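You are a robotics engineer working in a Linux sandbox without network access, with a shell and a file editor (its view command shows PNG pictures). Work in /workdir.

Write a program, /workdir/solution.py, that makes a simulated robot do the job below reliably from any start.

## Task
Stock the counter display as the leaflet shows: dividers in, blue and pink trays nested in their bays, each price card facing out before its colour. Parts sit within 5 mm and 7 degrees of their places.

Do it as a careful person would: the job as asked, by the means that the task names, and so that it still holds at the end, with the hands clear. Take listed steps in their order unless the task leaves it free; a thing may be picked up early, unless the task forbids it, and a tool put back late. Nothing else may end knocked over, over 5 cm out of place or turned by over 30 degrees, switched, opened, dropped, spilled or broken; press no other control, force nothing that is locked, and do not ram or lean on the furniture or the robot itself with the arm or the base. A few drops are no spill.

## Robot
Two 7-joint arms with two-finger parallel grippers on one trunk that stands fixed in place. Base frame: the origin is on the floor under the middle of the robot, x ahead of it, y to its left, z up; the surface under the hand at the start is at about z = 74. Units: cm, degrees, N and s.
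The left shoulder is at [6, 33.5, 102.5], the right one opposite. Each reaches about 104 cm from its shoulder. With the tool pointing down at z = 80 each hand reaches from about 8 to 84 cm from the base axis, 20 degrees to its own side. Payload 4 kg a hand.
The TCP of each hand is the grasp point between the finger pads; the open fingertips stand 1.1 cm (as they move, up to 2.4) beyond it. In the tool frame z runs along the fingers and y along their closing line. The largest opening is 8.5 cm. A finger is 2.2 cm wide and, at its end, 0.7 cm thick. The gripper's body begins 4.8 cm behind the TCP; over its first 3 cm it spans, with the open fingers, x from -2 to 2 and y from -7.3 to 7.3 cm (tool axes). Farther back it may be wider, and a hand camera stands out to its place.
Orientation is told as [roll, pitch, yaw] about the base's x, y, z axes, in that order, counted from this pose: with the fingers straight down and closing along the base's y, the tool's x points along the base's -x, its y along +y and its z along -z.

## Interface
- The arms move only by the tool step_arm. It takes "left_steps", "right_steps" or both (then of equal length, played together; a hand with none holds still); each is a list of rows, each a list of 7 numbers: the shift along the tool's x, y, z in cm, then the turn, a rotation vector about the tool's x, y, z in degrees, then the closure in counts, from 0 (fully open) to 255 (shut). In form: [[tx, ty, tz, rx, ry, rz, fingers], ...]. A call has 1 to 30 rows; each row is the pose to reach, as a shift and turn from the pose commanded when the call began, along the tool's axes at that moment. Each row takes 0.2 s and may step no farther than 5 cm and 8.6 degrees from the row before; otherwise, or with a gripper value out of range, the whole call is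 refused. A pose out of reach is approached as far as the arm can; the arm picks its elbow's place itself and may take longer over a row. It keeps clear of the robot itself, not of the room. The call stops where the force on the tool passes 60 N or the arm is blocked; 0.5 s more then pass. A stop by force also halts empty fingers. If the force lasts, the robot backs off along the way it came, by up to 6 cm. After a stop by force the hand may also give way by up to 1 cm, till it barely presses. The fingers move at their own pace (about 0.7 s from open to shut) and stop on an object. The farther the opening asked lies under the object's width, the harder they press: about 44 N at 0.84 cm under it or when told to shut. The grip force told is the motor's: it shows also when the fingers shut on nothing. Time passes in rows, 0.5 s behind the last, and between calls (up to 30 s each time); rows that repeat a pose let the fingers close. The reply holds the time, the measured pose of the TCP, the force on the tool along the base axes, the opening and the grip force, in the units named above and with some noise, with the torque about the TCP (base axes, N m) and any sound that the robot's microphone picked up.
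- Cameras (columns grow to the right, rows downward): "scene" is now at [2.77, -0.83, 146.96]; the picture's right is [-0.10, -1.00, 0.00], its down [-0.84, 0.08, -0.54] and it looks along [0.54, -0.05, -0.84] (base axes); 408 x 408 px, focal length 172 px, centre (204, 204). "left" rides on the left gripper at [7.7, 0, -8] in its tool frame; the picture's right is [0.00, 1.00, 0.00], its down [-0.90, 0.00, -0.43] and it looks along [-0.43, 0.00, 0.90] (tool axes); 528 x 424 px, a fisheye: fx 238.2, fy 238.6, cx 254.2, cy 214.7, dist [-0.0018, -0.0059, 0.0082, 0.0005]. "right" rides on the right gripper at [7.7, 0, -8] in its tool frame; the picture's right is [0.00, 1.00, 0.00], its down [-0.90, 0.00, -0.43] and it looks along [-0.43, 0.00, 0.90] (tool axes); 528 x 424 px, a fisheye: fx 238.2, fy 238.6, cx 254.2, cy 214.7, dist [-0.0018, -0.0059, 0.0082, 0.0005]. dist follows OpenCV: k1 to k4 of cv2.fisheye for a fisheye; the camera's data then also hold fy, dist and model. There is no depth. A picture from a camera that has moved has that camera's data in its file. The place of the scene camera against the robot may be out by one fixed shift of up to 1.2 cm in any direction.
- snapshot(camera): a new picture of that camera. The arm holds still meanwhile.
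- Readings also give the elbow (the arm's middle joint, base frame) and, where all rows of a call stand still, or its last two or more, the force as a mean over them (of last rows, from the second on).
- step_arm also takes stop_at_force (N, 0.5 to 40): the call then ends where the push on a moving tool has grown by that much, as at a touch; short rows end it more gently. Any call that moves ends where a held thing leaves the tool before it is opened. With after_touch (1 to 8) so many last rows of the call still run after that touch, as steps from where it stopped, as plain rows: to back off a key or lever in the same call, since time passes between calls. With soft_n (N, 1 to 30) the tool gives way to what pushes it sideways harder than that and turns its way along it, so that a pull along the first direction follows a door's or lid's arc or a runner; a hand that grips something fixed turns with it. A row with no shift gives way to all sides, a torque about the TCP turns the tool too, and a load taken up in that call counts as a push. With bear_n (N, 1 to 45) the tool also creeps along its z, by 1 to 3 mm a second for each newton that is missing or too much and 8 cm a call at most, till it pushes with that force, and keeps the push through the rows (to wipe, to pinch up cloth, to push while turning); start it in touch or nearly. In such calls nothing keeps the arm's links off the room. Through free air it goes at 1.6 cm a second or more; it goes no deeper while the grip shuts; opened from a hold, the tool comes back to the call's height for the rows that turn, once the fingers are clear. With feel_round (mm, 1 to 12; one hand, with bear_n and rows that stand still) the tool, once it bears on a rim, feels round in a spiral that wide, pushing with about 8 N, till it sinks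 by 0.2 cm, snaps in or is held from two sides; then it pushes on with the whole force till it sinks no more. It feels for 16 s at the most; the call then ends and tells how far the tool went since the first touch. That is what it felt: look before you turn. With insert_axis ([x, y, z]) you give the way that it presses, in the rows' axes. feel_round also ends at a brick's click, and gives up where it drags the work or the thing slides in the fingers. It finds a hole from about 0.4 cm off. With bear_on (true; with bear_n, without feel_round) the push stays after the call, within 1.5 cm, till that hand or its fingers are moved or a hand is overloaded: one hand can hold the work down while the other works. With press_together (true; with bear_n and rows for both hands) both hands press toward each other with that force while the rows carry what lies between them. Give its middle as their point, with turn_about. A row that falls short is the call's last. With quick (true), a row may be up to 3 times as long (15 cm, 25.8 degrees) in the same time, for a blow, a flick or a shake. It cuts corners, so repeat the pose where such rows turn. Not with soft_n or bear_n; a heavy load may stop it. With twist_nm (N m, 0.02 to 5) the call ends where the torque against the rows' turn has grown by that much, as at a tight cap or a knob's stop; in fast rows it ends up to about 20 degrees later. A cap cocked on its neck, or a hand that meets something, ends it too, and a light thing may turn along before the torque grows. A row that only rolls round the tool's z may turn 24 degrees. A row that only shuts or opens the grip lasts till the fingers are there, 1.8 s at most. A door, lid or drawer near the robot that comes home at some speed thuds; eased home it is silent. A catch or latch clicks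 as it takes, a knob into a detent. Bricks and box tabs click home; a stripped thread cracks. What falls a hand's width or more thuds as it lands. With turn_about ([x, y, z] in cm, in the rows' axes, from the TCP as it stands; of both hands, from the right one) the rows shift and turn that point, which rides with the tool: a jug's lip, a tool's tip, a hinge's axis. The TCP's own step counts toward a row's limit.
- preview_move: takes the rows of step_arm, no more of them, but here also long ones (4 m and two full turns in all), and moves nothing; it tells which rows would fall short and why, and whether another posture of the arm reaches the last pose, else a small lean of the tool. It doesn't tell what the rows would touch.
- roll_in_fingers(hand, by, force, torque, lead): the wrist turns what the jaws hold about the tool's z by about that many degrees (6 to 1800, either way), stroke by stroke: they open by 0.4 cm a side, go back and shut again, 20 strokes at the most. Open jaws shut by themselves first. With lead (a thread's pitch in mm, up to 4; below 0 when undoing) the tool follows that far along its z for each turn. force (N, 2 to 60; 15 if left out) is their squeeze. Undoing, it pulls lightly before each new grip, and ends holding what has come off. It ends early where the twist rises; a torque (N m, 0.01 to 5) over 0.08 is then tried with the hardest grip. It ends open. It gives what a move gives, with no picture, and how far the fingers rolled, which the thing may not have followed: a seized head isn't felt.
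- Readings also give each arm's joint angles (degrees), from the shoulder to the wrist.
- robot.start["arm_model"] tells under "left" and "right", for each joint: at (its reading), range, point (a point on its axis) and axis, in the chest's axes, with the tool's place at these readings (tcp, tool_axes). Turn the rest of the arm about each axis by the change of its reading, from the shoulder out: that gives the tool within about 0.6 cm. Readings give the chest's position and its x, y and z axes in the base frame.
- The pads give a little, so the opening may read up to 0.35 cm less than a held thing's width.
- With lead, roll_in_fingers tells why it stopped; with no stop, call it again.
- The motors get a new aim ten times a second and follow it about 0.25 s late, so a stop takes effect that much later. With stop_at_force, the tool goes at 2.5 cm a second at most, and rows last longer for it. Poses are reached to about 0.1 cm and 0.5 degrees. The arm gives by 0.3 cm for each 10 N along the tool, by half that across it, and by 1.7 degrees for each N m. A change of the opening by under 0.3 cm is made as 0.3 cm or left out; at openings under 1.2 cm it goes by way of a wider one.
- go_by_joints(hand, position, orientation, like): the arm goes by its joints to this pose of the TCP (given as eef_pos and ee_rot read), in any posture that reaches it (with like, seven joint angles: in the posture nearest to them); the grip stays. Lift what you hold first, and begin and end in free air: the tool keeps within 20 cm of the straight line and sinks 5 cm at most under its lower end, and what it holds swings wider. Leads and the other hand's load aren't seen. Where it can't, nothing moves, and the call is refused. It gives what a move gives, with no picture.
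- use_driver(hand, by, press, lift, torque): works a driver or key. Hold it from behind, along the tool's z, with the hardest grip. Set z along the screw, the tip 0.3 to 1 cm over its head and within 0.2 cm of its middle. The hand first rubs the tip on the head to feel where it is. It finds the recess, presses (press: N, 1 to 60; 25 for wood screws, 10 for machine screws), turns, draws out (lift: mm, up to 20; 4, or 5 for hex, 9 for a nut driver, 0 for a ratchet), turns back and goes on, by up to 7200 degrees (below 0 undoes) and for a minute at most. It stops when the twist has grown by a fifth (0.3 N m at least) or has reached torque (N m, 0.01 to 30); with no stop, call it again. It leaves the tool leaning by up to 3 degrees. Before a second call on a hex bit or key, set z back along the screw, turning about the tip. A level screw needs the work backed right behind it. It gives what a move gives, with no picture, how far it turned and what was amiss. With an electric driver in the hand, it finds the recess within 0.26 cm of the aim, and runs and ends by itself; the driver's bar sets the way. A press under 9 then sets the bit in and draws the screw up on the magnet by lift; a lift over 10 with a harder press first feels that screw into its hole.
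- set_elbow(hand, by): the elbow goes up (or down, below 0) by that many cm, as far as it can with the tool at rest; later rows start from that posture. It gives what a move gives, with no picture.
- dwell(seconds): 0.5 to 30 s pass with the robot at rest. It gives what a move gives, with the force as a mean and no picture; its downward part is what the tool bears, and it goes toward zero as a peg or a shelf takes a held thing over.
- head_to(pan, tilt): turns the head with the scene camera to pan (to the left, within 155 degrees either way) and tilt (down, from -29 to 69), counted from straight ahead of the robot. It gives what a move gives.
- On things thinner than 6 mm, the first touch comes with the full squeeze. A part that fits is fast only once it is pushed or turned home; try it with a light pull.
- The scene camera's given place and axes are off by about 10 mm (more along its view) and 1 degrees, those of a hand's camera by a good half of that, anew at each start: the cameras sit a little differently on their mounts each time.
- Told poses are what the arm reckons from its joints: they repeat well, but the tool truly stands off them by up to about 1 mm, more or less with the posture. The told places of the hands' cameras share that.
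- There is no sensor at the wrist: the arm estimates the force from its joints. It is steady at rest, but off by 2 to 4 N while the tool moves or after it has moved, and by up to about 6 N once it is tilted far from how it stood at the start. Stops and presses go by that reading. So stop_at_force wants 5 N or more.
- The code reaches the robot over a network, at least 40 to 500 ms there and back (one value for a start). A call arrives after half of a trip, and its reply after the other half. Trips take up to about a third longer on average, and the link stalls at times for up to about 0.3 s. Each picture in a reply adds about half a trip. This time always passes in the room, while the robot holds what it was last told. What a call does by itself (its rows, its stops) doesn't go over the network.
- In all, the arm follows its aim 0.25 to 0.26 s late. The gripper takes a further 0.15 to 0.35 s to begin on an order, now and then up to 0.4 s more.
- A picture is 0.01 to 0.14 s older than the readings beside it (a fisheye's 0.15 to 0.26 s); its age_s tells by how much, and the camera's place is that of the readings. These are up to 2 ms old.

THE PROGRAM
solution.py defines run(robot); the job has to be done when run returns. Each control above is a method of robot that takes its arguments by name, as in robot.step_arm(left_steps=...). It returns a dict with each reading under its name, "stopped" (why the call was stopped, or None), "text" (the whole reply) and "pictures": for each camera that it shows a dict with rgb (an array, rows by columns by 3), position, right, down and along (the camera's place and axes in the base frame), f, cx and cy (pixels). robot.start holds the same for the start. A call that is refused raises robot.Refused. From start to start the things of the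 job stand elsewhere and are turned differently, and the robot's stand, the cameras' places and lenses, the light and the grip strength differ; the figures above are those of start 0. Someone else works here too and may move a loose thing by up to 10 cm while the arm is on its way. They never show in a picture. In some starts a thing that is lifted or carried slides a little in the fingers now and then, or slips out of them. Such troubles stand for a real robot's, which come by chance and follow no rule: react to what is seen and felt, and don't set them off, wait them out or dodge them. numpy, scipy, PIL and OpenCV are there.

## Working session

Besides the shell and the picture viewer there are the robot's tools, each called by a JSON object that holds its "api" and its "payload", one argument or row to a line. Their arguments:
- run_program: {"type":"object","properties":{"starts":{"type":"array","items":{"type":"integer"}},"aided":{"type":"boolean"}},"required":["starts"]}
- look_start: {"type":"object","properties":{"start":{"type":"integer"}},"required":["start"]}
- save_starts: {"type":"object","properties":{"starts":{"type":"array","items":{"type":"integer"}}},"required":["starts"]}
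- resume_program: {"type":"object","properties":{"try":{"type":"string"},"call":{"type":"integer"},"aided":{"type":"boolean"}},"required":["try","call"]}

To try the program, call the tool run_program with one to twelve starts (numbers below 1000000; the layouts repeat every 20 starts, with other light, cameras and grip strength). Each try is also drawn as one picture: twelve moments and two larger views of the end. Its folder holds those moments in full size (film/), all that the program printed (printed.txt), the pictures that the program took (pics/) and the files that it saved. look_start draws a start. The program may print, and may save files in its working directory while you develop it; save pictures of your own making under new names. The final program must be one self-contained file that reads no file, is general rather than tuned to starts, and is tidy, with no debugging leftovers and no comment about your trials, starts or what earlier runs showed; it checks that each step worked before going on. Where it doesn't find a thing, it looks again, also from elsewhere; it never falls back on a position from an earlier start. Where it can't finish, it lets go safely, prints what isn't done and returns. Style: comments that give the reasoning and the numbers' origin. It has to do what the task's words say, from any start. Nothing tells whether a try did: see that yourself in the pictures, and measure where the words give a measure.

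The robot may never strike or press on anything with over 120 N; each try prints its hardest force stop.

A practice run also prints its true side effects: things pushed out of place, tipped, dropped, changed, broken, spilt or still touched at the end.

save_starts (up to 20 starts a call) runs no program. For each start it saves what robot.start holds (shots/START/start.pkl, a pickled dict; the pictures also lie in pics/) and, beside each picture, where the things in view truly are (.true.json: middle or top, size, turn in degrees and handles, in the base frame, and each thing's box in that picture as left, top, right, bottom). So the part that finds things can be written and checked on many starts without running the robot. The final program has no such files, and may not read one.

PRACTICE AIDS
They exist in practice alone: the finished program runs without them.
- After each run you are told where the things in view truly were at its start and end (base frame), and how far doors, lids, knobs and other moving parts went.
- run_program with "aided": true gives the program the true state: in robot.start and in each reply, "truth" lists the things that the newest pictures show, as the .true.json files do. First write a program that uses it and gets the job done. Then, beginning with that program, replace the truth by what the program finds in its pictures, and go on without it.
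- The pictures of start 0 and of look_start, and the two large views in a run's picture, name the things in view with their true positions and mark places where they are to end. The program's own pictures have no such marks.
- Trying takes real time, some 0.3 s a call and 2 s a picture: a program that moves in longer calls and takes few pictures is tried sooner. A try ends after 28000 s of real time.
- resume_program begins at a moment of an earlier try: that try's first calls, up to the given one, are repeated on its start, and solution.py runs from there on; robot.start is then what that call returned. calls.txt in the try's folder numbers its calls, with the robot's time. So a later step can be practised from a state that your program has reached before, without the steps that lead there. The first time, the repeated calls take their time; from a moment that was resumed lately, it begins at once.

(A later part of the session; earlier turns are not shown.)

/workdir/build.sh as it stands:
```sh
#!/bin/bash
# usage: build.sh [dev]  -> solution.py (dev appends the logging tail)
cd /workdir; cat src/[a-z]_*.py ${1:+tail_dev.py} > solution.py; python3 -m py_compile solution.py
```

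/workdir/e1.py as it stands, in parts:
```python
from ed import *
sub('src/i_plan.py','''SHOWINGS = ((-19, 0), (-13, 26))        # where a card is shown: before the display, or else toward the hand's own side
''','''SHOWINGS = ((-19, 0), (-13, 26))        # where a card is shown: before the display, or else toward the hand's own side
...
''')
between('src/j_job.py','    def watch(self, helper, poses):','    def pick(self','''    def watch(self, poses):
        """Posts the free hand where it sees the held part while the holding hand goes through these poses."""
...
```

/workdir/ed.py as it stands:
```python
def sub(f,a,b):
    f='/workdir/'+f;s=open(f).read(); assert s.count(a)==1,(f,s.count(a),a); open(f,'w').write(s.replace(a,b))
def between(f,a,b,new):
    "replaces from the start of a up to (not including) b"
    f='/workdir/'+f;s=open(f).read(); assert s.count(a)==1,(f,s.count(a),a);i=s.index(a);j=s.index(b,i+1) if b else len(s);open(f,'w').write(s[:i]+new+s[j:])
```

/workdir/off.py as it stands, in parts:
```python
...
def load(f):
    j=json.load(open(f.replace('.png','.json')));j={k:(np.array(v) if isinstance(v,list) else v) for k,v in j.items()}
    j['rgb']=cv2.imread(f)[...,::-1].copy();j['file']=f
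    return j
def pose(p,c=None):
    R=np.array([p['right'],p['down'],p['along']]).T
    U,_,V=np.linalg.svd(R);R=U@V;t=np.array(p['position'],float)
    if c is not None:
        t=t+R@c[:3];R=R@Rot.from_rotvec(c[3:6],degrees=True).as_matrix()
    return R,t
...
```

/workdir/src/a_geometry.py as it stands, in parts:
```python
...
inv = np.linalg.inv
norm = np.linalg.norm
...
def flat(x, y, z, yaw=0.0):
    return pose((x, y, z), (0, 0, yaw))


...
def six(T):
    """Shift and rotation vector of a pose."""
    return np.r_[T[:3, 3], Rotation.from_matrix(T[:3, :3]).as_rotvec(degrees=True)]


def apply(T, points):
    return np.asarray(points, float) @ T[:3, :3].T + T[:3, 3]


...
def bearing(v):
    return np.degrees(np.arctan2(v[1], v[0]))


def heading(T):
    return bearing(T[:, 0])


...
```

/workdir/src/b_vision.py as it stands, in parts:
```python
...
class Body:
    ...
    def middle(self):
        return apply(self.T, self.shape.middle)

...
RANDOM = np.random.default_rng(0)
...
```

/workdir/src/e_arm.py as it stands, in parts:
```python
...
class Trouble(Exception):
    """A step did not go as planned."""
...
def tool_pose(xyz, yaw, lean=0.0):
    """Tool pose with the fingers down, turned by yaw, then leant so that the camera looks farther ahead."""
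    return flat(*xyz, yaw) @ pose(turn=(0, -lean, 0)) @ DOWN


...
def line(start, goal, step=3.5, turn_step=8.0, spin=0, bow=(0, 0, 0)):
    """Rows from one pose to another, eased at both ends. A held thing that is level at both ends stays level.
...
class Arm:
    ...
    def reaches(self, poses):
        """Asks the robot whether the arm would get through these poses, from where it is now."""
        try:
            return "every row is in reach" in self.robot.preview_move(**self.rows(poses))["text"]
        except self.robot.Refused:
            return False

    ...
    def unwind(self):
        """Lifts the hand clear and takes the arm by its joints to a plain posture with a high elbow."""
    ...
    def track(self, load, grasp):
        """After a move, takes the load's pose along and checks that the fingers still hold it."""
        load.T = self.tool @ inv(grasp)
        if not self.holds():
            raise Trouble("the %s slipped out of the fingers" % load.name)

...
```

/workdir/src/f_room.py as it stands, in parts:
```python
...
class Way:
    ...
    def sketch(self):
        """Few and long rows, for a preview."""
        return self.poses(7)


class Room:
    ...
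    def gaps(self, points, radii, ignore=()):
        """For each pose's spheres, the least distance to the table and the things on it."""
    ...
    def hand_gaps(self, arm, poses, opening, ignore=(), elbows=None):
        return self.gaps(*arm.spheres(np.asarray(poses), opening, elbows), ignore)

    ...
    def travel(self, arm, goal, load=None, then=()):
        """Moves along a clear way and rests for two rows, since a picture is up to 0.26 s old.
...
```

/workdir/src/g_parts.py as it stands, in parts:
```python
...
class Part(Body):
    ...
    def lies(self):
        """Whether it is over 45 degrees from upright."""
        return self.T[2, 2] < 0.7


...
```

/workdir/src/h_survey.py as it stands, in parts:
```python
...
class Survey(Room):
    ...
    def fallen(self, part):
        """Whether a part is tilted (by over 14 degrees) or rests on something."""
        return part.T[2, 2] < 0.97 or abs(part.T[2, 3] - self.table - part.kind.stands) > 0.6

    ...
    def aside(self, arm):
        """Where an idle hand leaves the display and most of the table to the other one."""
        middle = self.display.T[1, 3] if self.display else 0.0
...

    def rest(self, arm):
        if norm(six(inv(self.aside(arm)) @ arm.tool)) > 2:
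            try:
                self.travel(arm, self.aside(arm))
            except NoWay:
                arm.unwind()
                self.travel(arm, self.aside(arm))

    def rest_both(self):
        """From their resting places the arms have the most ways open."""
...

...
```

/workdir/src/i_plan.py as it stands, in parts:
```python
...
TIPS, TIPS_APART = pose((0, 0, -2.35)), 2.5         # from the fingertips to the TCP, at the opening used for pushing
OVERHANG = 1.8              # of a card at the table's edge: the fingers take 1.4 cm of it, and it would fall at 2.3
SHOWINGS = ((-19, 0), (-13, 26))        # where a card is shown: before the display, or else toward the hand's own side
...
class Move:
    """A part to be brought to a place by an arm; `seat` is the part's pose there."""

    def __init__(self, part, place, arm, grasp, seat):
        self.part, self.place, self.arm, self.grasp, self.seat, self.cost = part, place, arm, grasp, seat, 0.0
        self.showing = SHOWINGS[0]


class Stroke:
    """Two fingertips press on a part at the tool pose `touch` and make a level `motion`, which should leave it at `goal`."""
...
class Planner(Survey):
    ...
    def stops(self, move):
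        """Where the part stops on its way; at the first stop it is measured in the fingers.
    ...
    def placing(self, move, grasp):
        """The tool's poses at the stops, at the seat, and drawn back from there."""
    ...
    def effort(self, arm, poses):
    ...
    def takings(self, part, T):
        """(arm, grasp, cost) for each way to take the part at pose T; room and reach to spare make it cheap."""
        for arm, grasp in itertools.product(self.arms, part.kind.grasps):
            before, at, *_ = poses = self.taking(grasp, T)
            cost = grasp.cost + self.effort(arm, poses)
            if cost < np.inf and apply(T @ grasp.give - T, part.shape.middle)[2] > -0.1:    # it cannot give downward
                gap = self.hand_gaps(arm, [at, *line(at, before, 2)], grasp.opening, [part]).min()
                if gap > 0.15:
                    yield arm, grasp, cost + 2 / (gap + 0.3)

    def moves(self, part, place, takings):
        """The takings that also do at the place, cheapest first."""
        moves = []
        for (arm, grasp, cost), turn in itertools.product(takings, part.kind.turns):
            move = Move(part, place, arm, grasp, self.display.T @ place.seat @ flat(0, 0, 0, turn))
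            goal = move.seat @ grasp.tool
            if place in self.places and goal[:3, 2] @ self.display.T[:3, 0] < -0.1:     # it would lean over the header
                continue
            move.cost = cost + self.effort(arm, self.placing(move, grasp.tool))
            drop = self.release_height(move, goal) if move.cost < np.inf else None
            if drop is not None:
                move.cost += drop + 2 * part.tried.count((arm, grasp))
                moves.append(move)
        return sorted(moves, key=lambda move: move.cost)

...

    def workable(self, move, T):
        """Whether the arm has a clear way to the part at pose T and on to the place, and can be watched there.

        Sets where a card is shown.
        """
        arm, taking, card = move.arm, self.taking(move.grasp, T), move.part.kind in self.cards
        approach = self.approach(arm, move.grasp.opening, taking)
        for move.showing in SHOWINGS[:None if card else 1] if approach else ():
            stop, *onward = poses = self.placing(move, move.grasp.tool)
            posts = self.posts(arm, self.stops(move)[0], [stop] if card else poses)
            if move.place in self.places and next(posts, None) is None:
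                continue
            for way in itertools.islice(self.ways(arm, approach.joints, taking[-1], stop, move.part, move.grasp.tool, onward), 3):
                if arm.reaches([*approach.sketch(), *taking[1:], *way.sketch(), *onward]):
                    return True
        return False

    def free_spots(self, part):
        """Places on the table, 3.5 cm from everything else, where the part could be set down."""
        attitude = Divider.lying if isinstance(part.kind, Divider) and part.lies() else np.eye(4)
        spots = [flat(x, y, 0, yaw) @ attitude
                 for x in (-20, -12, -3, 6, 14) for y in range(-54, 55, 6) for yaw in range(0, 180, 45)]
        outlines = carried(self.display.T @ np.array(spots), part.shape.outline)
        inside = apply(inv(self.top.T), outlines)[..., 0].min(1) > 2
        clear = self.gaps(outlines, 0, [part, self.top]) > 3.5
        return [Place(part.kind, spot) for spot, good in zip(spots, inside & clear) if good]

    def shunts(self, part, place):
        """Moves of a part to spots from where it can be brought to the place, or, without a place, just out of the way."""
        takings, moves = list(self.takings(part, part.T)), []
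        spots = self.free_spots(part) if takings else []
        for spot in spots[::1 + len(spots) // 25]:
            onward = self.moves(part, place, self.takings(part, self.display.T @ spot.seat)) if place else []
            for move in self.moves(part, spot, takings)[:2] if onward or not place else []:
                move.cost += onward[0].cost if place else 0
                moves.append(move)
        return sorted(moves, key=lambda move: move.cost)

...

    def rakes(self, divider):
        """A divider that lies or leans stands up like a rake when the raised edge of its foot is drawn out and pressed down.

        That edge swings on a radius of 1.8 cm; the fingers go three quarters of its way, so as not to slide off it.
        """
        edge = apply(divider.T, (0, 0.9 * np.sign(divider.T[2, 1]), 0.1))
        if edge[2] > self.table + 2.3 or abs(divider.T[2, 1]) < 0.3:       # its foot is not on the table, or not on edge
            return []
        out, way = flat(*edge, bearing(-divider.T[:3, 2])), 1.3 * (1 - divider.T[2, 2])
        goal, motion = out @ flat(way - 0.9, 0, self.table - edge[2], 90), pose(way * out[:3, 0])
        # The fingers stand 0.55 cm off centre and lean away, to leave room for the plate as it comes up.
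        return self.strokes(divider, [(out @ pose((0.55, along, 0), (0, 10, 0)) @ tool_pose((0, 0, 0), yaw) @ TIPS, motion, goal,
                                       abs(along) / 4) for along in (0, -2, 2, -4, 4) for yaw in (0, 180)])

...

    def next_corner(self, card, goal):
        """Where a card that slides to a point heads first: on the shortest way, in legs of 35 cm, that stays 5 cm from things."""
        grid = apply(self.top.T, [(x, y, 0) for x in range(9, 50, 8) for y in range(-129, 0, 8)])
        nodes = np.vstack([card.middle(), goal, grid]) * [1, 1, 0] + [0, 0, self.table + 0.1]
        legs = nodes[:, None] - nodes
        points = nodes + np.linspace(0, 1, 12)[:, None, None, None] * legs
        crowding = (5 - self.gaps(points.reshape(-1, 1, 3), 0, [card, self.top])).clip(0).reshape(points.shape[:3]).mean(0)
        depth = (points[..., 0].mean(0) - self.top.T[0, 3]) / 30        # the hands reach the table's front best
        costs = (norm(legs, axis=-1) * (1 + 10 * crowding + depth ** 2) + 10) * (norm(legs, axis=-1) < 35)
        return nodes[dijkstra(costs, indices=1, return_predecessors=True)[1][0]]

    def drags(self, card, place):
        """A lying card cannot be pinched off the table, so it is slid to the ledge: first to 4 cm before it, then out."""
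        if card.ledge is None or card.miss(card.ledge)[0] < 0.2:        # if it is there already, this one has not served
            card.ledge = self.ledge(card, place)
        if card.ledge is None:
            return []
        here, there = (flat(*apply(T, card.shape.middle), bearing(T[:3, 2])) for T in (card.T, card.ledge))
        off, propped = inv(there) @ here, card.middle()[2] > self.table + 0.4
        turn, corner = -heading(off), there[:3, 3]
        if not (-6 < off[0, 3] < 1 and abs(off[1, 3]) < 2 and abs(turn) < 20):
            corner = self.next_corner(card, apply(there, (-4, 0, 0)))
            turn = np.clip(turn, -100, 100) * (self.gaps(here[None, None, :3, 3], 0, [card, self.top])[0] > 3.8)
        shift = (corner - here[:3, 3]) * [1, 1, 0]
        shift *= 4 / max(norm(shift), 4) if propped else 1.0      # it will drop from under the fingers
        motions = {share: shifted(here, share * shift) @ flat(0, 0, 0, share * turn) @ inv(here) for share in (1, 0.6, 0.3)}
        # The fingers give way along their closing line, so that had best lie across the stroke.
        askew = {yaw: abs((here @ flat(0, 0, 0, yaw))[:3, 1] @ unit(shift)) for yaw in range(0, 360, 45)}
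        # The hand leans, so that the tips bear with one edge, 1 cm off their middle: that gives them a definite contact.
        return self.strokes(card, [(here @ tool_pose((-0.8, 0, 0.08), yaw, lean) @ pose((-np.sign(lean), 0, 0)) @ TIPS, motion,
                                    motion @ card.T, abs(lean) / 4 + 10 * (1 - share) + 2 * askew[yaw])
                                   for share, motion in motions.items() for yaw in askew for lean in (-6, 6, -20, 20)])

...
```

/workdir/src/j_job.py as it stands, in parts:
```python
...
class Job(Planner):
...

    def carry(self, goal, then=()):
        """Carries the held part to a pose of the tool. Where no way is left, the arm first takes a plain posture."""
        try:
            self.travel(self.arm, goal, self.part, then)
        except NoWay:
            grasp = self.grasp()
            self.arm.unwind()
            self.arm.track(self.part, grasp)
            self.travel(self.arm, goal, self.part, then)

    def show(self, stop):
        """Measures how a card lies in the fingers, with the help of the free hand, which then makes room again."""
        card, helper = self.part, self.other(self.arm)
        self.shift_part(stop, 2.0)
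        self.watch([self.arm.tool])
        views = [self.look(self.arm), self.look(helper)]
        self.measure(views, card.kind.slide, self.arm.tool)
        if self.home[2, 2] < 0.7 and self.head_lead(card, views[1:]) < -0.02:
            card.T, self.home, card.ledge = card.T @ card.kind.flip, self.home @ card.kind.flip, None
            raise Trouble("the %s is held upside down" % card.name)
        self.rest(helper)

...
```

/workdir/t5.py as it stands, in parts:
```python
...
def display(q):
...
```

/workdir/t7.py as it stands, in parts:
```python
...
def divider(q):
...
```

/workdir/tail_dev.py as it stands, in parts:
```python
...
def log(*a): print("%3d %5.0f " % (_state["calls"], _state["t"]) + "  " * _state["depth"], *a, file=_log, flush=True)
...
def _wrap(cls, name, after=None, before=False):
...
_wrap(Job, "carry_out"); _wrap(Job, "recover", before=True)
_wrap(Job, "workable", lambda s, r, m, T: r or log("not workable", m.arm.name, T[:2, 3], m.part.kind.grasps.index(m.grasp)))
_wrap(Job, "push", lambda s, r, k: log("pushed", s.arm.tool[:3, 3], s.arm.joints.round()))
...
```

```bash
cd /workdir && cat > e2.py <<'EOF'
from ed import *
# --- a move knows where its part starts; a detour by the resting place is allowed as a second choice
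sub('src/i_plan.py', '''    """A part to be brought to a place by an arm; `seat` is the part's pose there."""

    def __init__(self, part, place, arm, grasp, seat):
        self.part, self.place, self.arm, self.grasp, self.seat, self.cost = part, place, arm, grasp, seat, 0.0
        self.showing = SHOWINGS[0]
''', '''    """A part to be brought to a place by an arm; `start` and `seat` are the part's poses before and after."""

    def __init__(self, part, place, arm, grasp, start, seat):
        self.part, self.place, self.arm, self.grasp, self.start, self.seat = part, place, arm, grasp, start, seat
        self.cost, self.showing = 0.0, SHOWINGS[0]
''')
sub('src/i_plan.py', '''        """(arm, grasp, cost) for each way to take the part at pose T; room and reach to spare make it cheap."""''',
 '''        """(T, arm, grasp, cost) for each way to take the part at pose T; room and reach to spare make it cheap."""''')
sub('src/i_plan.py', 'yield arm, grasp, cost + 2 / (gap + 0.3)', 'yield T, arm, grasp, cost + 2 / (gap + 0.3)')
sub('src/i_plan.py', '''        for (arm, grasp, cost), turn in itertools.product(takings, part.kind.turns):
            move = Move(part, place, arm, grasp, self.display.T @ place.seat @ flat(0, 0, 0, turn))
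''', '''        for (start, arm, grasp, cost), turn in itertools.product(takings, part.kind.turns):
            move = Move(part, place, arm, grasp, start, self.display.T @ place.seat @ flat(0, 0, 0, turn))
''')
between('src/i_plan.py', '    def workable(self, move, T):', '    def free_spots(self, part):', '''    def workable(self, move, detour):
        """Whether the arm has a clear way to the part and on to the place, and can be watched there.

        With `detour` the part is carried by way of the arm's resting place. Sets where a card is shown.
        """
        arm, taking, card = move.arm, self.taking(move.grasp, move.start), move.part.kind in self.cards
        if detour:
            self.rest_both()
        approach = self.approach(arm, move.grasp.opening, taking)
        if not approach:
            return False
        lead = [*approach.sketch(), *taking[1:]]
        if detour and not arm.reaches(lead):
            return False
        lead, joints, start = ([], arm.joints, arm.sent) if detour else (lead, approach.joints, taking[-1])
        for move.showing in SHOWINGS[:None if card else 1]:
            stop, *onward = poses = self.placing(move, move.grasp.tool)
            posts = self.posts(arm, self.stops(move)[0], [stop] if card else poses)
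            if move.place in self.places and next(posts, None) is None:
                continue
            ways = self.ways(arm, joints, start, stop, move.part, move.grasp.tool, onward)
            if any(arm.reaches([*lead, *way.sketch(), *onward]) for way in itertools.islice(ways, 3)):
                return True
        return False

    def first_move(self, moves):
        """The cheapest workable move, if any. A detour comes last: it lets the wrist unwind, but lifts the part high."""
        moves = sorted(moves, key=lambda move: move.cost)
        return next((move for detour in (False, True) for move in moves if self.workable(move, detour)), None)

''')
between('src/i_plan.py', '    def shunts(self, part, place):', '    def rakes(self, divider):', '''    def shunt(self, part, place):
        """A move of a part to a spot from where it can be brought to the place, or, without a place, just out of the way."""
        takings, moves = list(self.takings(part, part.T)), []
        spots = self.free_spots(part) if takings else []
        for spot in spots[::1 + len(spots) // 25]:
            onward = self.moves(part, place, self.takings(part, self.display.T @ spot.seat)) if place else []
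            for move in self.moves(part, spot, takings)[:2] if onward or not place else []:
                move.cost += onward[0].cost if place else 0
                moves.append(move)
        return self.first_move(sorted(moves, key=lambda move: move.cost)[:10])

    def first_stroke(self, part, choices):
        """The cheapest stroke for which the hand has room, reach and a way, if any; a choice is (touch, motion, goal, cost)."""
        found = []
        for arm, (touch, motion, goal, cost) in itertools.product(self.arms, choices):
            stroke = Stroke(part, arm, touch, motion, goal)
            poses = [T for a, b in zip(stroke.course, stroke.course[1:]) for T in line(a, b, 4, 20)]
            cost += self.effort(arm, poses) + RANDOM.uniform(0, 0.5)        # so that one that fails is not just repeated
            if cost < np.inf and self.hand_gaps(arm, poses, TIPS_APART, [part, self.top]).min() > 0.15:
                found.append((cost, stroke))
        strokes = [stroke for _, stroke in sorted(found, key=lambda entry: entry[0])[:20]]
        return next((stroke for stroke in strokes if self.approach(stroke.arm, TIPS_APART, stroke.course)), None)

''')
between('src/i_plan.py', '    def rakes(self, divider):', '    def next_corner(', '''    def rake(self, divider):
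        """A divider that lies or leans stands up like a rake when the raised edge of its foot is drawn out and pressed down.

        That edge swings on a radius of 1.8 cm; the fingers go three quarters of its way, so as not to slide off it.
        """
        edge = apply(divider.T, (0, 0.9 * np.sign(divider.T[2, 1]), 0.1))
        if edge[2] > self.table + 2.3 or abs(divider.T[2, 1]) < 0.3:       # its foot is not on the table, or not on edge
            return None
        out, way = flat(*edge, bearing(-divider.T[:3, 2])), 1.3 * (1 - divider.T[2, 2])
        goal, motion = out @ flat(way - 0.9, 0, self.table - edge[2], 90), pose(way * out[:3, 0])
        # The fingers stand 0.55 cm off centre and lean away, to leave room for the plate as it comes up.
        return self.first_stroke(divider, [(out @ pose((0.55, along, 0), (0, 10, 0)) @ tool_pose((0, 0, 0), yaw) @ TIPS, motion,
                                            goal, abs(along) / 4) for along in (0, -2, 2, -4, 4) for yaw in (0, 180)])

    def nudge(self, divider):
        """A divider that lies flat too close to something is slid 4 cm by its plate, toward the most room on the table."""
        if abs(divider.T[2, 1]) < 0.9:
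            return None
        plate, choices = flat(*apply(divider.T, (0, 0.15 * np.sign(divider.T[2, 1]), 2.8)), heading(divider.T)), []
        for way in range(0, 360, 30):
            motion = pose(4 * flat(0, 0, 0, way)[:3, 0])
            outline = apply(motion @ divider.T, divider.shape.outline)
            room = min(self.gaps(outline[None], 0, [divider, self.top])[0], apply(inv(self.top.T), outline)[:, 0].min(), 5)
            choices += [(plate @ tool_pose((0, 0, 0), yaw) @ TIPS, motion, motion @ divider.T, 5 - room + (yaw % 180 == 0))
                        for yaw in range(0, 360, 90) if room > 1]
        return self.first_stroke(divider, choices)

    def ledge(self, card, place):
        """A pose at the table's free corner where the card's top overhangs, and a level hand can take it by its faces."""
        face = np.sign(card.T[2, 0])
        spots = [self.top.T @ flat(x, y, 0.08, yaw) @ pose((OVERHANG - 4.6, 0, 0), (0, 90, 0)) @ flat(0, 0, 0, 90 + 90 * face)
                 for away in range(5, 26, 4) for x, y, yaw in ((0, -away, 180), (away, 0, 90))]
        move = self.first_move([move for T in spots for move in self.moves(card, place, self.takings(card, T))[:8]])
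        return move and move.start

''')
sub('src/i_plan.py', '    def drags(self, card, place):', '    def drag(self, card, place):')
sub('src/i_plan.py', '''        if card.ledge is None:
            return []
''', '''        if card.ledge is None:
            return None
''')
between('src/i_plan.py', '        return self.strokes(card, [(here', None, '''        return self.first_stroke(card, [(here @ tool_pose((-0.8, 0, 0.08), yaw, lean) @ pose((-np.sign(lean), 0, 0)) @ TIPS,
                                         motion, motion @ card.T, abs(lean) / 4 + 10 * (1 - share) + 2 * askew[yaw])
                                        for share, motion in motions.items() for yaw in askew for lean in (-6, 6, -20, 20)])

    def options(self, place):
        """What can be done toward filling the place, the most direct first; a fallen part may lie in the way, so it leads.

        An option that is not open comes as None.
        """
        loose = self.loose(place.kind)
        for parts in ([part for part in loose if self.fallen(part)], loose):
            direct = [move for part in parts for move in self.moves(part, place, self.takings(part, part.T))]
            yield self.first_move(sorted(direct, key=lambda move: move.cost)[:30])
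            for part in parts:
                if part.kind in self.cards:
                    yield self.drag(part, place) if self.fallen(part) else None
                elif isinstance(part.kind, Divider) and self.fallen(part):
                    yield self.rake(part)
                    yield self.shunt(part, None if part.lies() else place)
                    yield self.nudge(part)
                else:
                    yield self.shunt(part, place)
        for other in self.loose():      # a neighbour may leave the fingers no room
            if other.kind not in self.cards and any(0 < norm(other.middle() - part.middle()) < 18 for part in loose):
                yield self.shunt(other, None)

    def choose(self, place):
        for step in self.options(place):
            if step:
                return step
        raise Trouble("no %s can be taken" % place.kind.name)
''')
# --- resting with a load
sub('src/h_survey.py', '''    def rest(self, arm):
        if norm(six(inv(self.aside(arm)) @ arm.tool)) > 2:
            try:
                self.travel(arm, self.aside(arm))
            except NoWay:
                arm.unwind()
                self.travel(arm, self.aside(arm))
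''', '''    def rest(self, arm, load=None):
        if norm(six(inv(self.aside(arm)) @ arm.tool)) > 2:
            try:
                self.travel(arm, self.aside(arm), load)
            except NoWay:
                grasp = load and inv(load.T) @ arm.tool
                arm.unwind()
                if load:
                    arm.track(load, grasp)
                self.travel(arm, self.aside(arm), load)
''')
between('src/j_job.py', '    def carry(self, goal, then=()):', '    def show(self, stop):', '''    def carry(self, goal, then=()):
        """Carries the held part to a pose of the tool; where there is no direct way, by the arm's resting place."""
        try:
            self.travel(self.arm, goal, self.part, then)
        except NoWay:
            self.rest(self.arm, self.part)
            self.travel(self.arm, goal, self.part, then)

''')
sub('tail_dev.py', '''_wrap(Job, "workable", lambda s, r, m, T: r or log("not workable", m.arm.name, T[:2, 3], m.part.kind.grasps.index(m.grasp)))''',
 '''_wrap(Job, "workable", lambda s, r, m, d: (r and not d) or log("workable by detour" if r else "not workable", d, m.arm.name, m.start[:2, 3], m.part.kind.grasps.index(m.grasp)))''')
EOF
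python3 e2.py && ./build.sh dev && awk 'length>130' src/*.py; python3 - <<'EOF'
import pickle
for r in ('050_start600','050_start603'):
    S=pickle.load(open(f'/workdir/runs/{r}/states.pkl','rb'));print(r,[(c,s['action'][:3],s['place']) for c,s in S.items()][:34])
EOF
```

```text
050_start600 [(75, 'adv', 0), (102, 'adv', 1), (131, 'adv', 2), (146, 'rec', 2), (176, 'rec', 2), (189, 'rec', 2), (202, 'rec', 2), (216, 'rec', 2), (230, 'rec', 2), (243, 'rec', 2), (256, 'rec', 2), (269, 'adv', 2)]
050_start603 [(77, 'adv', 0), (93, 'rec', 0), (122, 'adv', 0), (147, 'adv', 1), (176, 'adv', 2), (201, 'rec', 2), (244, 'adv', 2), (271, 'adv', 3), (301, 'adv', 4), (332, 'adv', 5), (361, 'adv', 6), (390, 'adv', 7), (403, 'rec', 7), (418, 'adv', 7), (445, 'adv', 8), (474, 'adv', 9), (502, 'adv', 10), (520, 'rec', 10), (547, 'adv', 10), (572, 'adv', 10), (596, 'adv', 10), (616, 'adv', 10), (638, 'adv', 10), (675, 'adv', 11), (699, 'rec', 11), (726, 'adv', 11), (742, 'rec', 11), (754, 'adv', 11), (770, 'rec', 11), (782, 'adv', 11), (798, 'rec', 11), (811, 'adv', 11), (827, 'rec', 11), (839, 'adv', 11)]
```

```bash
cd /workdir && ls && cat build.sh && wc -l src/*.py && cat m.sh
```

```text
__pycache__
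a.txt
b.txt
build.sh
dev.py
e1.py
e2.py
ed.py
ends.py
ev.sh
fit1.pkl
fit2.pkl
lg.sh
m.sh
mkexp.py
mkx.py
mock.py
mont.py
off.py
old
pics
replay.py
runs
shots
solution.py
src
start0
stress.py
t10.py
t11.py
t12.py
t13.py
t14.py
t15.py
t16.py
t17.py
t18.py
t19.py
t20.py
t21.py
t22.py
t23.py
t24.py
t25.py
t26.py
t27.py
t28.py
t29.py
t30.py
t31.py
t32.py
t33.py
t34.py
t35.py
t36.py
t37.py
t38.py
t39.py
t40.py
t41.py
t42.py
t43.py
t44.py
t45.py
t46.py
t47.py
t48.py
t49.py
t5.py
t50.py
t51.py
t52.py
t53.py
t54.py
t55.py
t56.py
t57.py
t58.py
t59.py
t6.py
t60.py
t61.py
t62.py
t63.py
t64.py
t65.py
t66.py
t67.py
t68.py
t69.py
t7.py
t70.py
t71.py
t72.py
t73.py
t74.py
t75.py
t76.py
t77.py
t78.py
t79.py
t8.py
t80.py
t81.py
t82.py
t83.py
t84.py
t85.py
t9.py
tail_dev.py
tail_survey.py
tr.sh
truth.py
v
v1.py
v2.py
v3.py
v4.py
v5.py
x1.py
x2.py
x3.py
#!/bin/bash
# usage: build.sh [dev]  -> solution.py (dev appends the logging tail)
cd /workdir; cat src/[a-z]_*.py ${1:+tail_dev.py} > solution.py; python3 -m py_compile solution.py
    77 src/a_geometry.py
   309 src/b_vision.py
    86 src/c_models.py
   119 src/d_search.py
   232 src/e_arm.py
   119 src/f_room.py
   109 src/g_parts.py
   308 src/h_survey.py
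   280 src/i_plan.py
   314 src/j_job.py
    19 src/z_run.py
  1972 total
cd /workdir; (python3 mock.py 0 1 2 3 4 5 6 7 8 9 >a.txt 2>&1 & python3 mock.py 10 11 12 13 14 15 16 17 18 19 > b.txt 2>&1; wait); cat a.txt b.txt | cut -c1-200
```

```bash
cd /workdir && cat src/i_plan.py
```

```text
# ---------------------------------------------------------------- choosing what to take, and how

CARRY = 7.0                 # a carried part passes this far over the table: 2 cm over any loose thing
BACK = pose((0, 0, -7))     # from a grasp to where the fingers are clear and the camera sees the part
TIPS, TIPS_APART = pose((0, 0, -2.35)), 2.5         # from the fingertips to the TCP, at the opening used for pushing
OVERHANG = 1.8              # of a card at the table's edge: the fingers take 1.4 cm of it, and it would fall at 2.3
SHOWINGS = ((-19, 0), (-13, 26))        # where a card is shown: before the display, or else toward the hand's own side
# Distance, turn and lean of the hand that watches, the best view first; the last ones look under a hand that leans its way.
POSTS = [*itertools.product((27, 32, 38, 44), (87, 70, 105), (33, 20)), *itertools.product((38, 44), (87, 70), (45,))]


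class Move:
    """A part to be brought to a place by an arm; `start` and `seat` are the part's poses before and after."""

    def __init__(self, part, place, arm, grasp, start, seat):
        self.part, self.place, self.arm, self.grasp, self.start, self.seat = part, place, arm, grasp, start, seat
        self.cost, self.showing = 0.0, SHOWINGS[0]


class Stroke:
    """Two fingertips press on a part at the tool pose `touch` and make a level `motion`, which should leave it at `goal`."""

    def __init__(self, part, arm, touch, motion, goal):
        self.part, self.arm, self.goal = part, arm, goal
        self.course = [raised(touch, 8), touch, motion @ touch, raised(motion @ touch, 11)]


class Planner(Survey):

    def lifts(self, T, grasp):
        """The tool's poses as it lifts a part from pose T: along the part's own height, as out of a slot, if that is upright."""
        tool, rise = T @ grasp, max(CARRY - (T[2, 3] - self.table), 3.0)
        if tool[2, 2] < -0.3:
            return [T @ pose((0, 0, rise)) @ grasp if T[2, 2] > 0.9 else raised(tool, rise)]
        # A level hand, at the table's corner, rises by over half its width and swings the wrist out round the shoulder.
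        swung = flat(*tool[:3, 3] + (14, 0, 11), -65 - bearing(tool[:3, 2])) @ shifted(tool, -tool[:3, 3])
        return [raised(tool, 11), swung]

    def before(self, seat, ahead, height):
        """A pose over a seat and toward the robot: a divider's seat is only 1.5 mm from the header."""
        return shifted(seat, self.display.T[:3, :3] @ (-ahead, 0, height))

    def stops(self, move):
        """Where the part stops on its way; at the first stop it is measured in the fingers.

        A card is shown to the other hand over the bare table, since at its place it would be white before the light
        wall; it leans back by 20 degrees, since an upright face in the shade is as dark as the table.
        """
        over = self.before(move.seat, 2.5, max(move.part.kind.mouth + 2, CARRY - move.place.seat[2, 3]))
        (x, y), side = move.showing, move.arm.side
        shown = self.display.T @ flat(x, y * side, CARRY, 90 * side) @ pose(turn=(0, 20, 0))
        return [shown, over] if move.part.kind in self.cards else [over]

    def taking(self, grasp, T):
        """The tool's poses before a part at pose T, on it, and with the part lifted."""
        return [grasp.on(T) @ BACK, grasp.on(T), *self.lifts(T @ grasp.give, grasp.tool)]

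    def placing(self, move, grasp):
        """The tool's poses at the stops, at the seat, and drawn back from there."""
        return [T @ grasp for T in (*self.stops(move), move.seat, move.seat @ grasp @ BACK @ inv(grasp))]

    def posts(self, arm, held, poses):
        """Poses from which the free hand sees a part held at pose `held` from the side, clear of the holding arm's poses.

        The holding hand's own camera sees a divider or a card only edge-on, and little of a tray.
        """
        helper, course = self.other(arm), [poses[0], *(T for a, b in zip(poses, poses[1:]) for T in line(a, b, 5, 15))]
        for distance, turn, lean in POSTS:
            T = helper.drawn_in(aimed(apply(held, (0, 0, 1)), distance, heading(self.display.T) - turn * helper.side, lean), 2.7)
            if helper.strain([T]) < np.inf and self.arm_gaps(arm, course, T).min() > 2.5:
                yield T

    def release_height(self, move, tool, spare=0.0):
        """How far over `tool` the fingers have to stay to keep 1 mm from the things round the seat as they open."""
        heights = np.arange(0, move.place.drop + spare + 0.05, 0.1)
        poses = [raised(tool, height) for height in heights]
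        gaps = [self.hand_gaps(move.arm, poses, opening, [move.part]) for opening in (0.3, 0.9, move.part.kind.opening)]
        clear = np.min(gaps, 0) > 0.1
        return heights[clear.argmax()] if clear.any() else None

    def effort(self, arm, poses):
        if self.arm_gaps(arm, poses, self.aside(self.other(arm))).min() < 1:
            return np.inf
        return arm.strain(poses) + norm(poses[1][:3, 3] - arm.shoulder) / 40

    def takings(self, part, T):
        """(T, arm, grasp, cost) for each way to take the part at pose T; room and reach to spare make it cheap."""
        for arm, grasp in itertools.product(self.arms, part.kind.grasps):
            before, at, *_ = poses = self.taking(grasp, T)
            cost = grasp.cost + self.effort(arm, poses)
            if cost < np.inf and apply(T @ grasp.give - T, part.shape.middle)[2] > -0.1:    # it cannot give downward
                gap = self.hand_gaps(arm, [at, *line(at, before, 2)], grasp.opening, [part]).min()
                if gap > 0.15:
                    yield T, arm, grasp, cost + 2 / (gap + 0.3)

    def moves(self, part, place, takings):
        """The takings that also do at the place, cheapest first."""
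        moves = []
        for (start, arm, grasp, cost), turn in itertools.product(takings, part.kind.turns):
            move = Move(part, place, arm, grasp, start, self.display.T @ place.seat @ flat(0, 0, 0, turn))
            goal = move.seat @ grasp.tool
            if place in self.places and goal[:3, 2] @ self.display.T[:3, 0] < -0.1:     # it would lean over the header
                continue
            move.cost = cost + self.effort(arm, self.placing(move, grasp.tool))
            drop = self.release_height(move, goal) if move.cost < np.inf else None
            if drop is not None:
                move.cost += drop + 2 * part.tried.count((arm, grasp))
                moves.append(move)
        return sorted(moves, key=lambda move: move.cost)

    def approach(self, arm, opening, course):
        """Gets the arms ready. Returns a clear way to the first pose from where the arm can follow the others, or None."""
        self.rest(self.other(arm))
        arm.raise_elbow()
        arm.asked = opening
        try:
            return self.way_to(arm, course[0], then=course[1:])
        except NoWay:
            return None

    def workable(self, move, detour):
        """Whether the arm has a clear way to the part and on to the place, and can be watched there.

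        With `detour` the part is carried by way of the arm's resting place. Sets where a card is shown.
        """
        arm, taking, card = move.arm, self.taking(move.grasp, move.start), move.part.kind in self.cards
        if detour:
            self.rest_both()
        approach = self.approach(arm, move.grasp.opening, taking)
        if not approach:
            return False
        lead = [*approach.sketch(), *taking[1:]]
        if detour and not arm.reaches(lead):
            return False
        lead, joints, start = ([], arm.joints, arm.sent) if detour else (lead, approach.joints, taking[-1])
        for move.showing in SHOWINGS[:None if card else 1]:
            stop, *onward = poses = self.placing(move, move.grasp.tool)
            posts = self.posts(arm, self.stops(move)[0], [stop] if card else poses)
            if move.place in self.places and next(posts, None) is None:
                continue
            ways = self.ways(arm, joints, start, stop, move.part, move.grasp.tool, onward)
            if any(arm.reaches([*lead, *way.sketch(), *onward]) for way in itertools.islice(ways, 3)):
                return True
        return False

    def first_move(self, moves):
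        """The cheapest workable move, if any. A detour comes last: it lets the wrist unwind, but lifts the part high."""
        moves = sorted(moves, key=lambda move: move.cost)
        return next((move for detour in (False, True) for move in moves if self.workable(move, detour)), None)

    def free_spots(self, part):
        """Places on the table, 3.5 cm from everything else, where the part could be set down."""
        attitude = Divider.lying if isinstance(part.kind, Divider) and part.lies() else np.eye(4)
        spots = [flat(x, y, 0, yaw) @ attitude
                 for x in (-20, -12, -3, 6, 14) for y in range(-54, 55, 6) for yaw in range(0, 180, 45)]
        outlines = carried(self.display.T @ np.array(spots), part.shape.outline)
        inside = apply(inv(self.top.T), outlines)[..., 0].min(1) > 2
        clear = self.gaps(outlines, 0, [part, self.top]) > 3.5
        return [Place(part.kind, spot) for spot, good in zip(spots, inside & clear) if good]

    def shunt(self, part, place):
        """A move of a part to a spot from where it can be brought to the place, or, without a place, just out of the way."""
        takings, moves = list(self.takings(part, part.T)), []
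        spots = self.free_spots(part) if takings else []
        for spot in spots[::1 + len(spots) // 25]:
            onward = self.moves(part, place, self.takings(part, self.display.T @ spot.seat)) if place else []
            for move in self.moves(part, spot, takings)[:2] if onward or not place else []:
                move.cost += onward[0].cost if place else 0
                moves.append(move)
        return self.first_move(sorted(moves, key=lambda move: move.cost)[:10])

    def first_stroke(self, part, choices):
        """The cheapest stroke for which the hand has room, reach and a way, if any; a choice is (touch, motion, goal, cost)."""
        found = []
        for arm, (touch, motion, goal, cost) in itertools.product(self.arms, choices):
            stroke = Stroke(part, arm, touch, motion, goal)
            poses = [T for a, b in zip(stroke.course, stroke.course[1:]) for T in line(a, b, 4, 20)]
            cost += self.effort(arm, poses) + RANDOM.uniform(0, 0.5)        # so that one that fails is not just repeated
            if cost < np.inf and self.hand_gaps(arm, poses, TIPS_APART, [part, self.top]).min() > 0.15:
                found.append((cost, stroke))
        strokes = [stroke for _, stroke in sorted(found, key=lambda entry: entry[0])[:20]]
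        return next((stroke for stroke in strokes if self.approach(stroke.arm, TIPS_APART, stroke.course)), None)

    def rake(self, divider):
        """A divider that lies or leans stands up like a rake when the raised edge of its foot is drawn out and pressed down.

        That edge swings on a radius of 1.8 cm; the fingers go three quarters of its way, so as not to slide off it.
        """
        edge = apply(divider.T, (0, 0.9 * np.sign(divider.T[2, 1]), 0.1))
        if edge[2] > self.table + 2.3 or abs(divider.T[2, 1]) < 0.3:       # its foot is not on the table, or not on edge
            return None
        out, way = flat(*edge, bearing(-divider.T[:3, 2])), 1.3 * (1 - divider.T[2, 2])
        goal, motion = out @ flat(way - 0.9, 0, self.table - edge[2], 90), pose(way * out[:3, 0])
        # The fingers stand 0.55 cm off centre and lean away, to leave room for the plate as it comes up.
        return self.first_stroke(divider, [(out @ pose((0.55, along, 0), (0, 10, 0)) @ tool_pose((0, 0, 0), yaw) @ TIPS, motion,
                                            goal, abs(along) / 4) for along in (0, -2, 2, -4, 4) for yaw in (0, 180)])

    def nudge(self, divider):
        """A divider that lies flat too close to something is slid 4 cm by its plate, toward the most room on the table."""
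        if abs(divider.T[2, 1]) < 0.9:
            return None
        plate, choices = flat(*apply(divider.T, (0, 0.15 * np.sign(divider.T[2, 1]), 2.8)), heading(divider.T)), []
        for way in range(0, 360, 30):
            motion = pose(4 * flat(0, 0, 0, way)[:3, 0])
            outline = apply(motion @ divider.T, divider.shape.outline)
            room = min(self.gaps(outline[None], 0, [divider, self.top])[0], apply(inv(self.top.T), outline)[:, 0].min(), 5)
            choices += [(plate @ tool_pose((0, 0, 0), yaw) @ TIPS, motion, motion @ divider.T, 5 - room + (yaw % 180 == 0))
                        for yaw in range(0, 360, 90) if room > 1]
        return self.first_stroke(divider, choices)

    def ledge(self, card, place):
        """A pose at the table's free corner where the card's top overhangs, and a level hand can take it by its faces."""
        face = np.sign(card.T[2, 0])
        spots = [self.top.T @ flat(x, y, 0.08, yaw) @ pose((OVERHANG - 4.6, 0, 0), (0, 90, 0)) @ flat(0, 0, 0, 90 + 90 * face)
                 for away in range(5, 26, 4) for x, y, yaw in ((0, -away, 180), (away, 0, 90))]
        move = self.first_move([move for T in spots for move in self.moves(card, place, self.takings(card, T))[:8]])
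        return move and move.start

    def next_corner(self, card, goal):
        """Where a card that slides to a point heads first: on the shortest way, in legs of 35 cm, that stays 5 cm from things."""
        grid = apply(self.top.T, [(x, y, 0) for x in range(9, 50, 8) for y in range(-129, 0, 8)])
        nodes = np.vstack([card.middle(), goal, grid]) * [1, 1, 0] + [0, 0, self.table + 0.1]
        legs = nodes[:, None] - nodes
        points = nodes + np.linspace(0, 1, 12)[:, None, None, None] * legs
        crowding = (5 - self.gaps(points.reshape(-1, 1, 3), 0, [card, self.top])).clip(0).reshape(points.shape[:3]).mean(0)
        depth = (points[..., 0].mean(0) - self.top.T[0, 3]) / 30        # the hands reach the table's front best
        costs = (norm(legs, axis=-1) * (1 + 10 * crowding + depth ** 2) + 10) * (norm(legs, axis=-1) < 35)
        return nodes[dijkstra(costs, indices=1, return_predecessors=True)[1][0]]

    def drag(self, card, place):
        """A lying card cannot be pinched off the table, so it is slid to the ledge: first to 4 cm before it, then out."""
        if card.ledge is None or card.miss(card.ledge)[0] < 0.2:        # if it is there already, this one has not served
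            card.ledge = self.ledge(card, place)
        if card.ledge is None:
            return None
        here, there = (flat(*apply(T, card.shape.middle), bearing(T[:3, 2])) for T in (card.T, card.ledge))
        off, propped = inv(there) @ here, card.middle()[2] > self.table + 0.4
        turn, corner = -heading(off), there[:3, 3]
        if not (-6 < off[0, 3] < 1 and abs(off[1, 3]) < 2 and abs(turn) < 20):
            corner = self.next_corner(card, apply(there, (-4, 0, 0)))
            turn = np.clip(turn, -100, 100) * (self.gaps(here[None, None, :3, 3], 0, [card, self.top])[0] > 3.8)
        shift = (corner - here[:3, 3]) * [1, 1, 0]
        shift *= 4 / max(norm(shift), 4) if propped else 1.0      # it will drop from under the fingers
        motions = {share: shifted(here, share * shift) @ flat(0, 0, 0, share * turn) @ inv(here) for share in (1, 0.6, 0.3)}
        # The fingers give way along their closing line, so that had best lie across the stroke.
        askew = {yaw: abs((here @ flat(0, 0, 0, yaw))[:3, 1] @ unit(shift)) for yaw in range(0, 360, 45)}
        # The hand leans, so that the tips bear with one edge, 1 cm off their middle: that gives them a definite contact.
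        return self.first_stroke(card, [(here @ tool_pose((-0.8, 0, 0.08), yaw, lean) @ pose((-np.sign(lean), 0, 0)) @ TIPS,
                                         motion, motion @ card.T, abs(lean) / 4 + 10 * (1 - share) + 2 * askew[yaw])
                                        for share, motion in motions.items() for yaw in askew for lean in (-6, 6, -20, 20)])

    def options(self, place):
        """What can be done toward filling the place, the most direct first; a fallen part may lie in the way, so it leads.

        An option that is not open comes as None.
        """
        loose = self.loose(place.kind)
        for parts in ([part for part in loose if self.fallen(part)], loose):
            direct = [move for part in parts for move in self.moves(part, place, self.takings(part, part.T))]
            yield self.first_move(sorted(direct, key=lambda move: move.cost)[:30])
            for part in parts:
                if part.kind in self.cards:
                    yield self.drag(part, place) if self.fallen(part) else None
                elif isinstance(part.kind, Divider) and self.fallen(part):
                    yield self.rake(part)
                    yield self.shunt(part, None if part.lies() else place)
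                    yield self.nudge(part)
                else:
                    yield self.shunt(part, place)
        for other in self.loose():      # a neighbour may leave the fingers no room
            if other.kind not in self.cards and any(0 < norm(other.middle() - part.middle()) < 18 for part in loose):
                yield self.shunt(other, None)

    def choose(self, place):
        for step in self.options(place):
            if step:
                return step
        raise Trouble("no %s can be taken" % place.kind.name)
```

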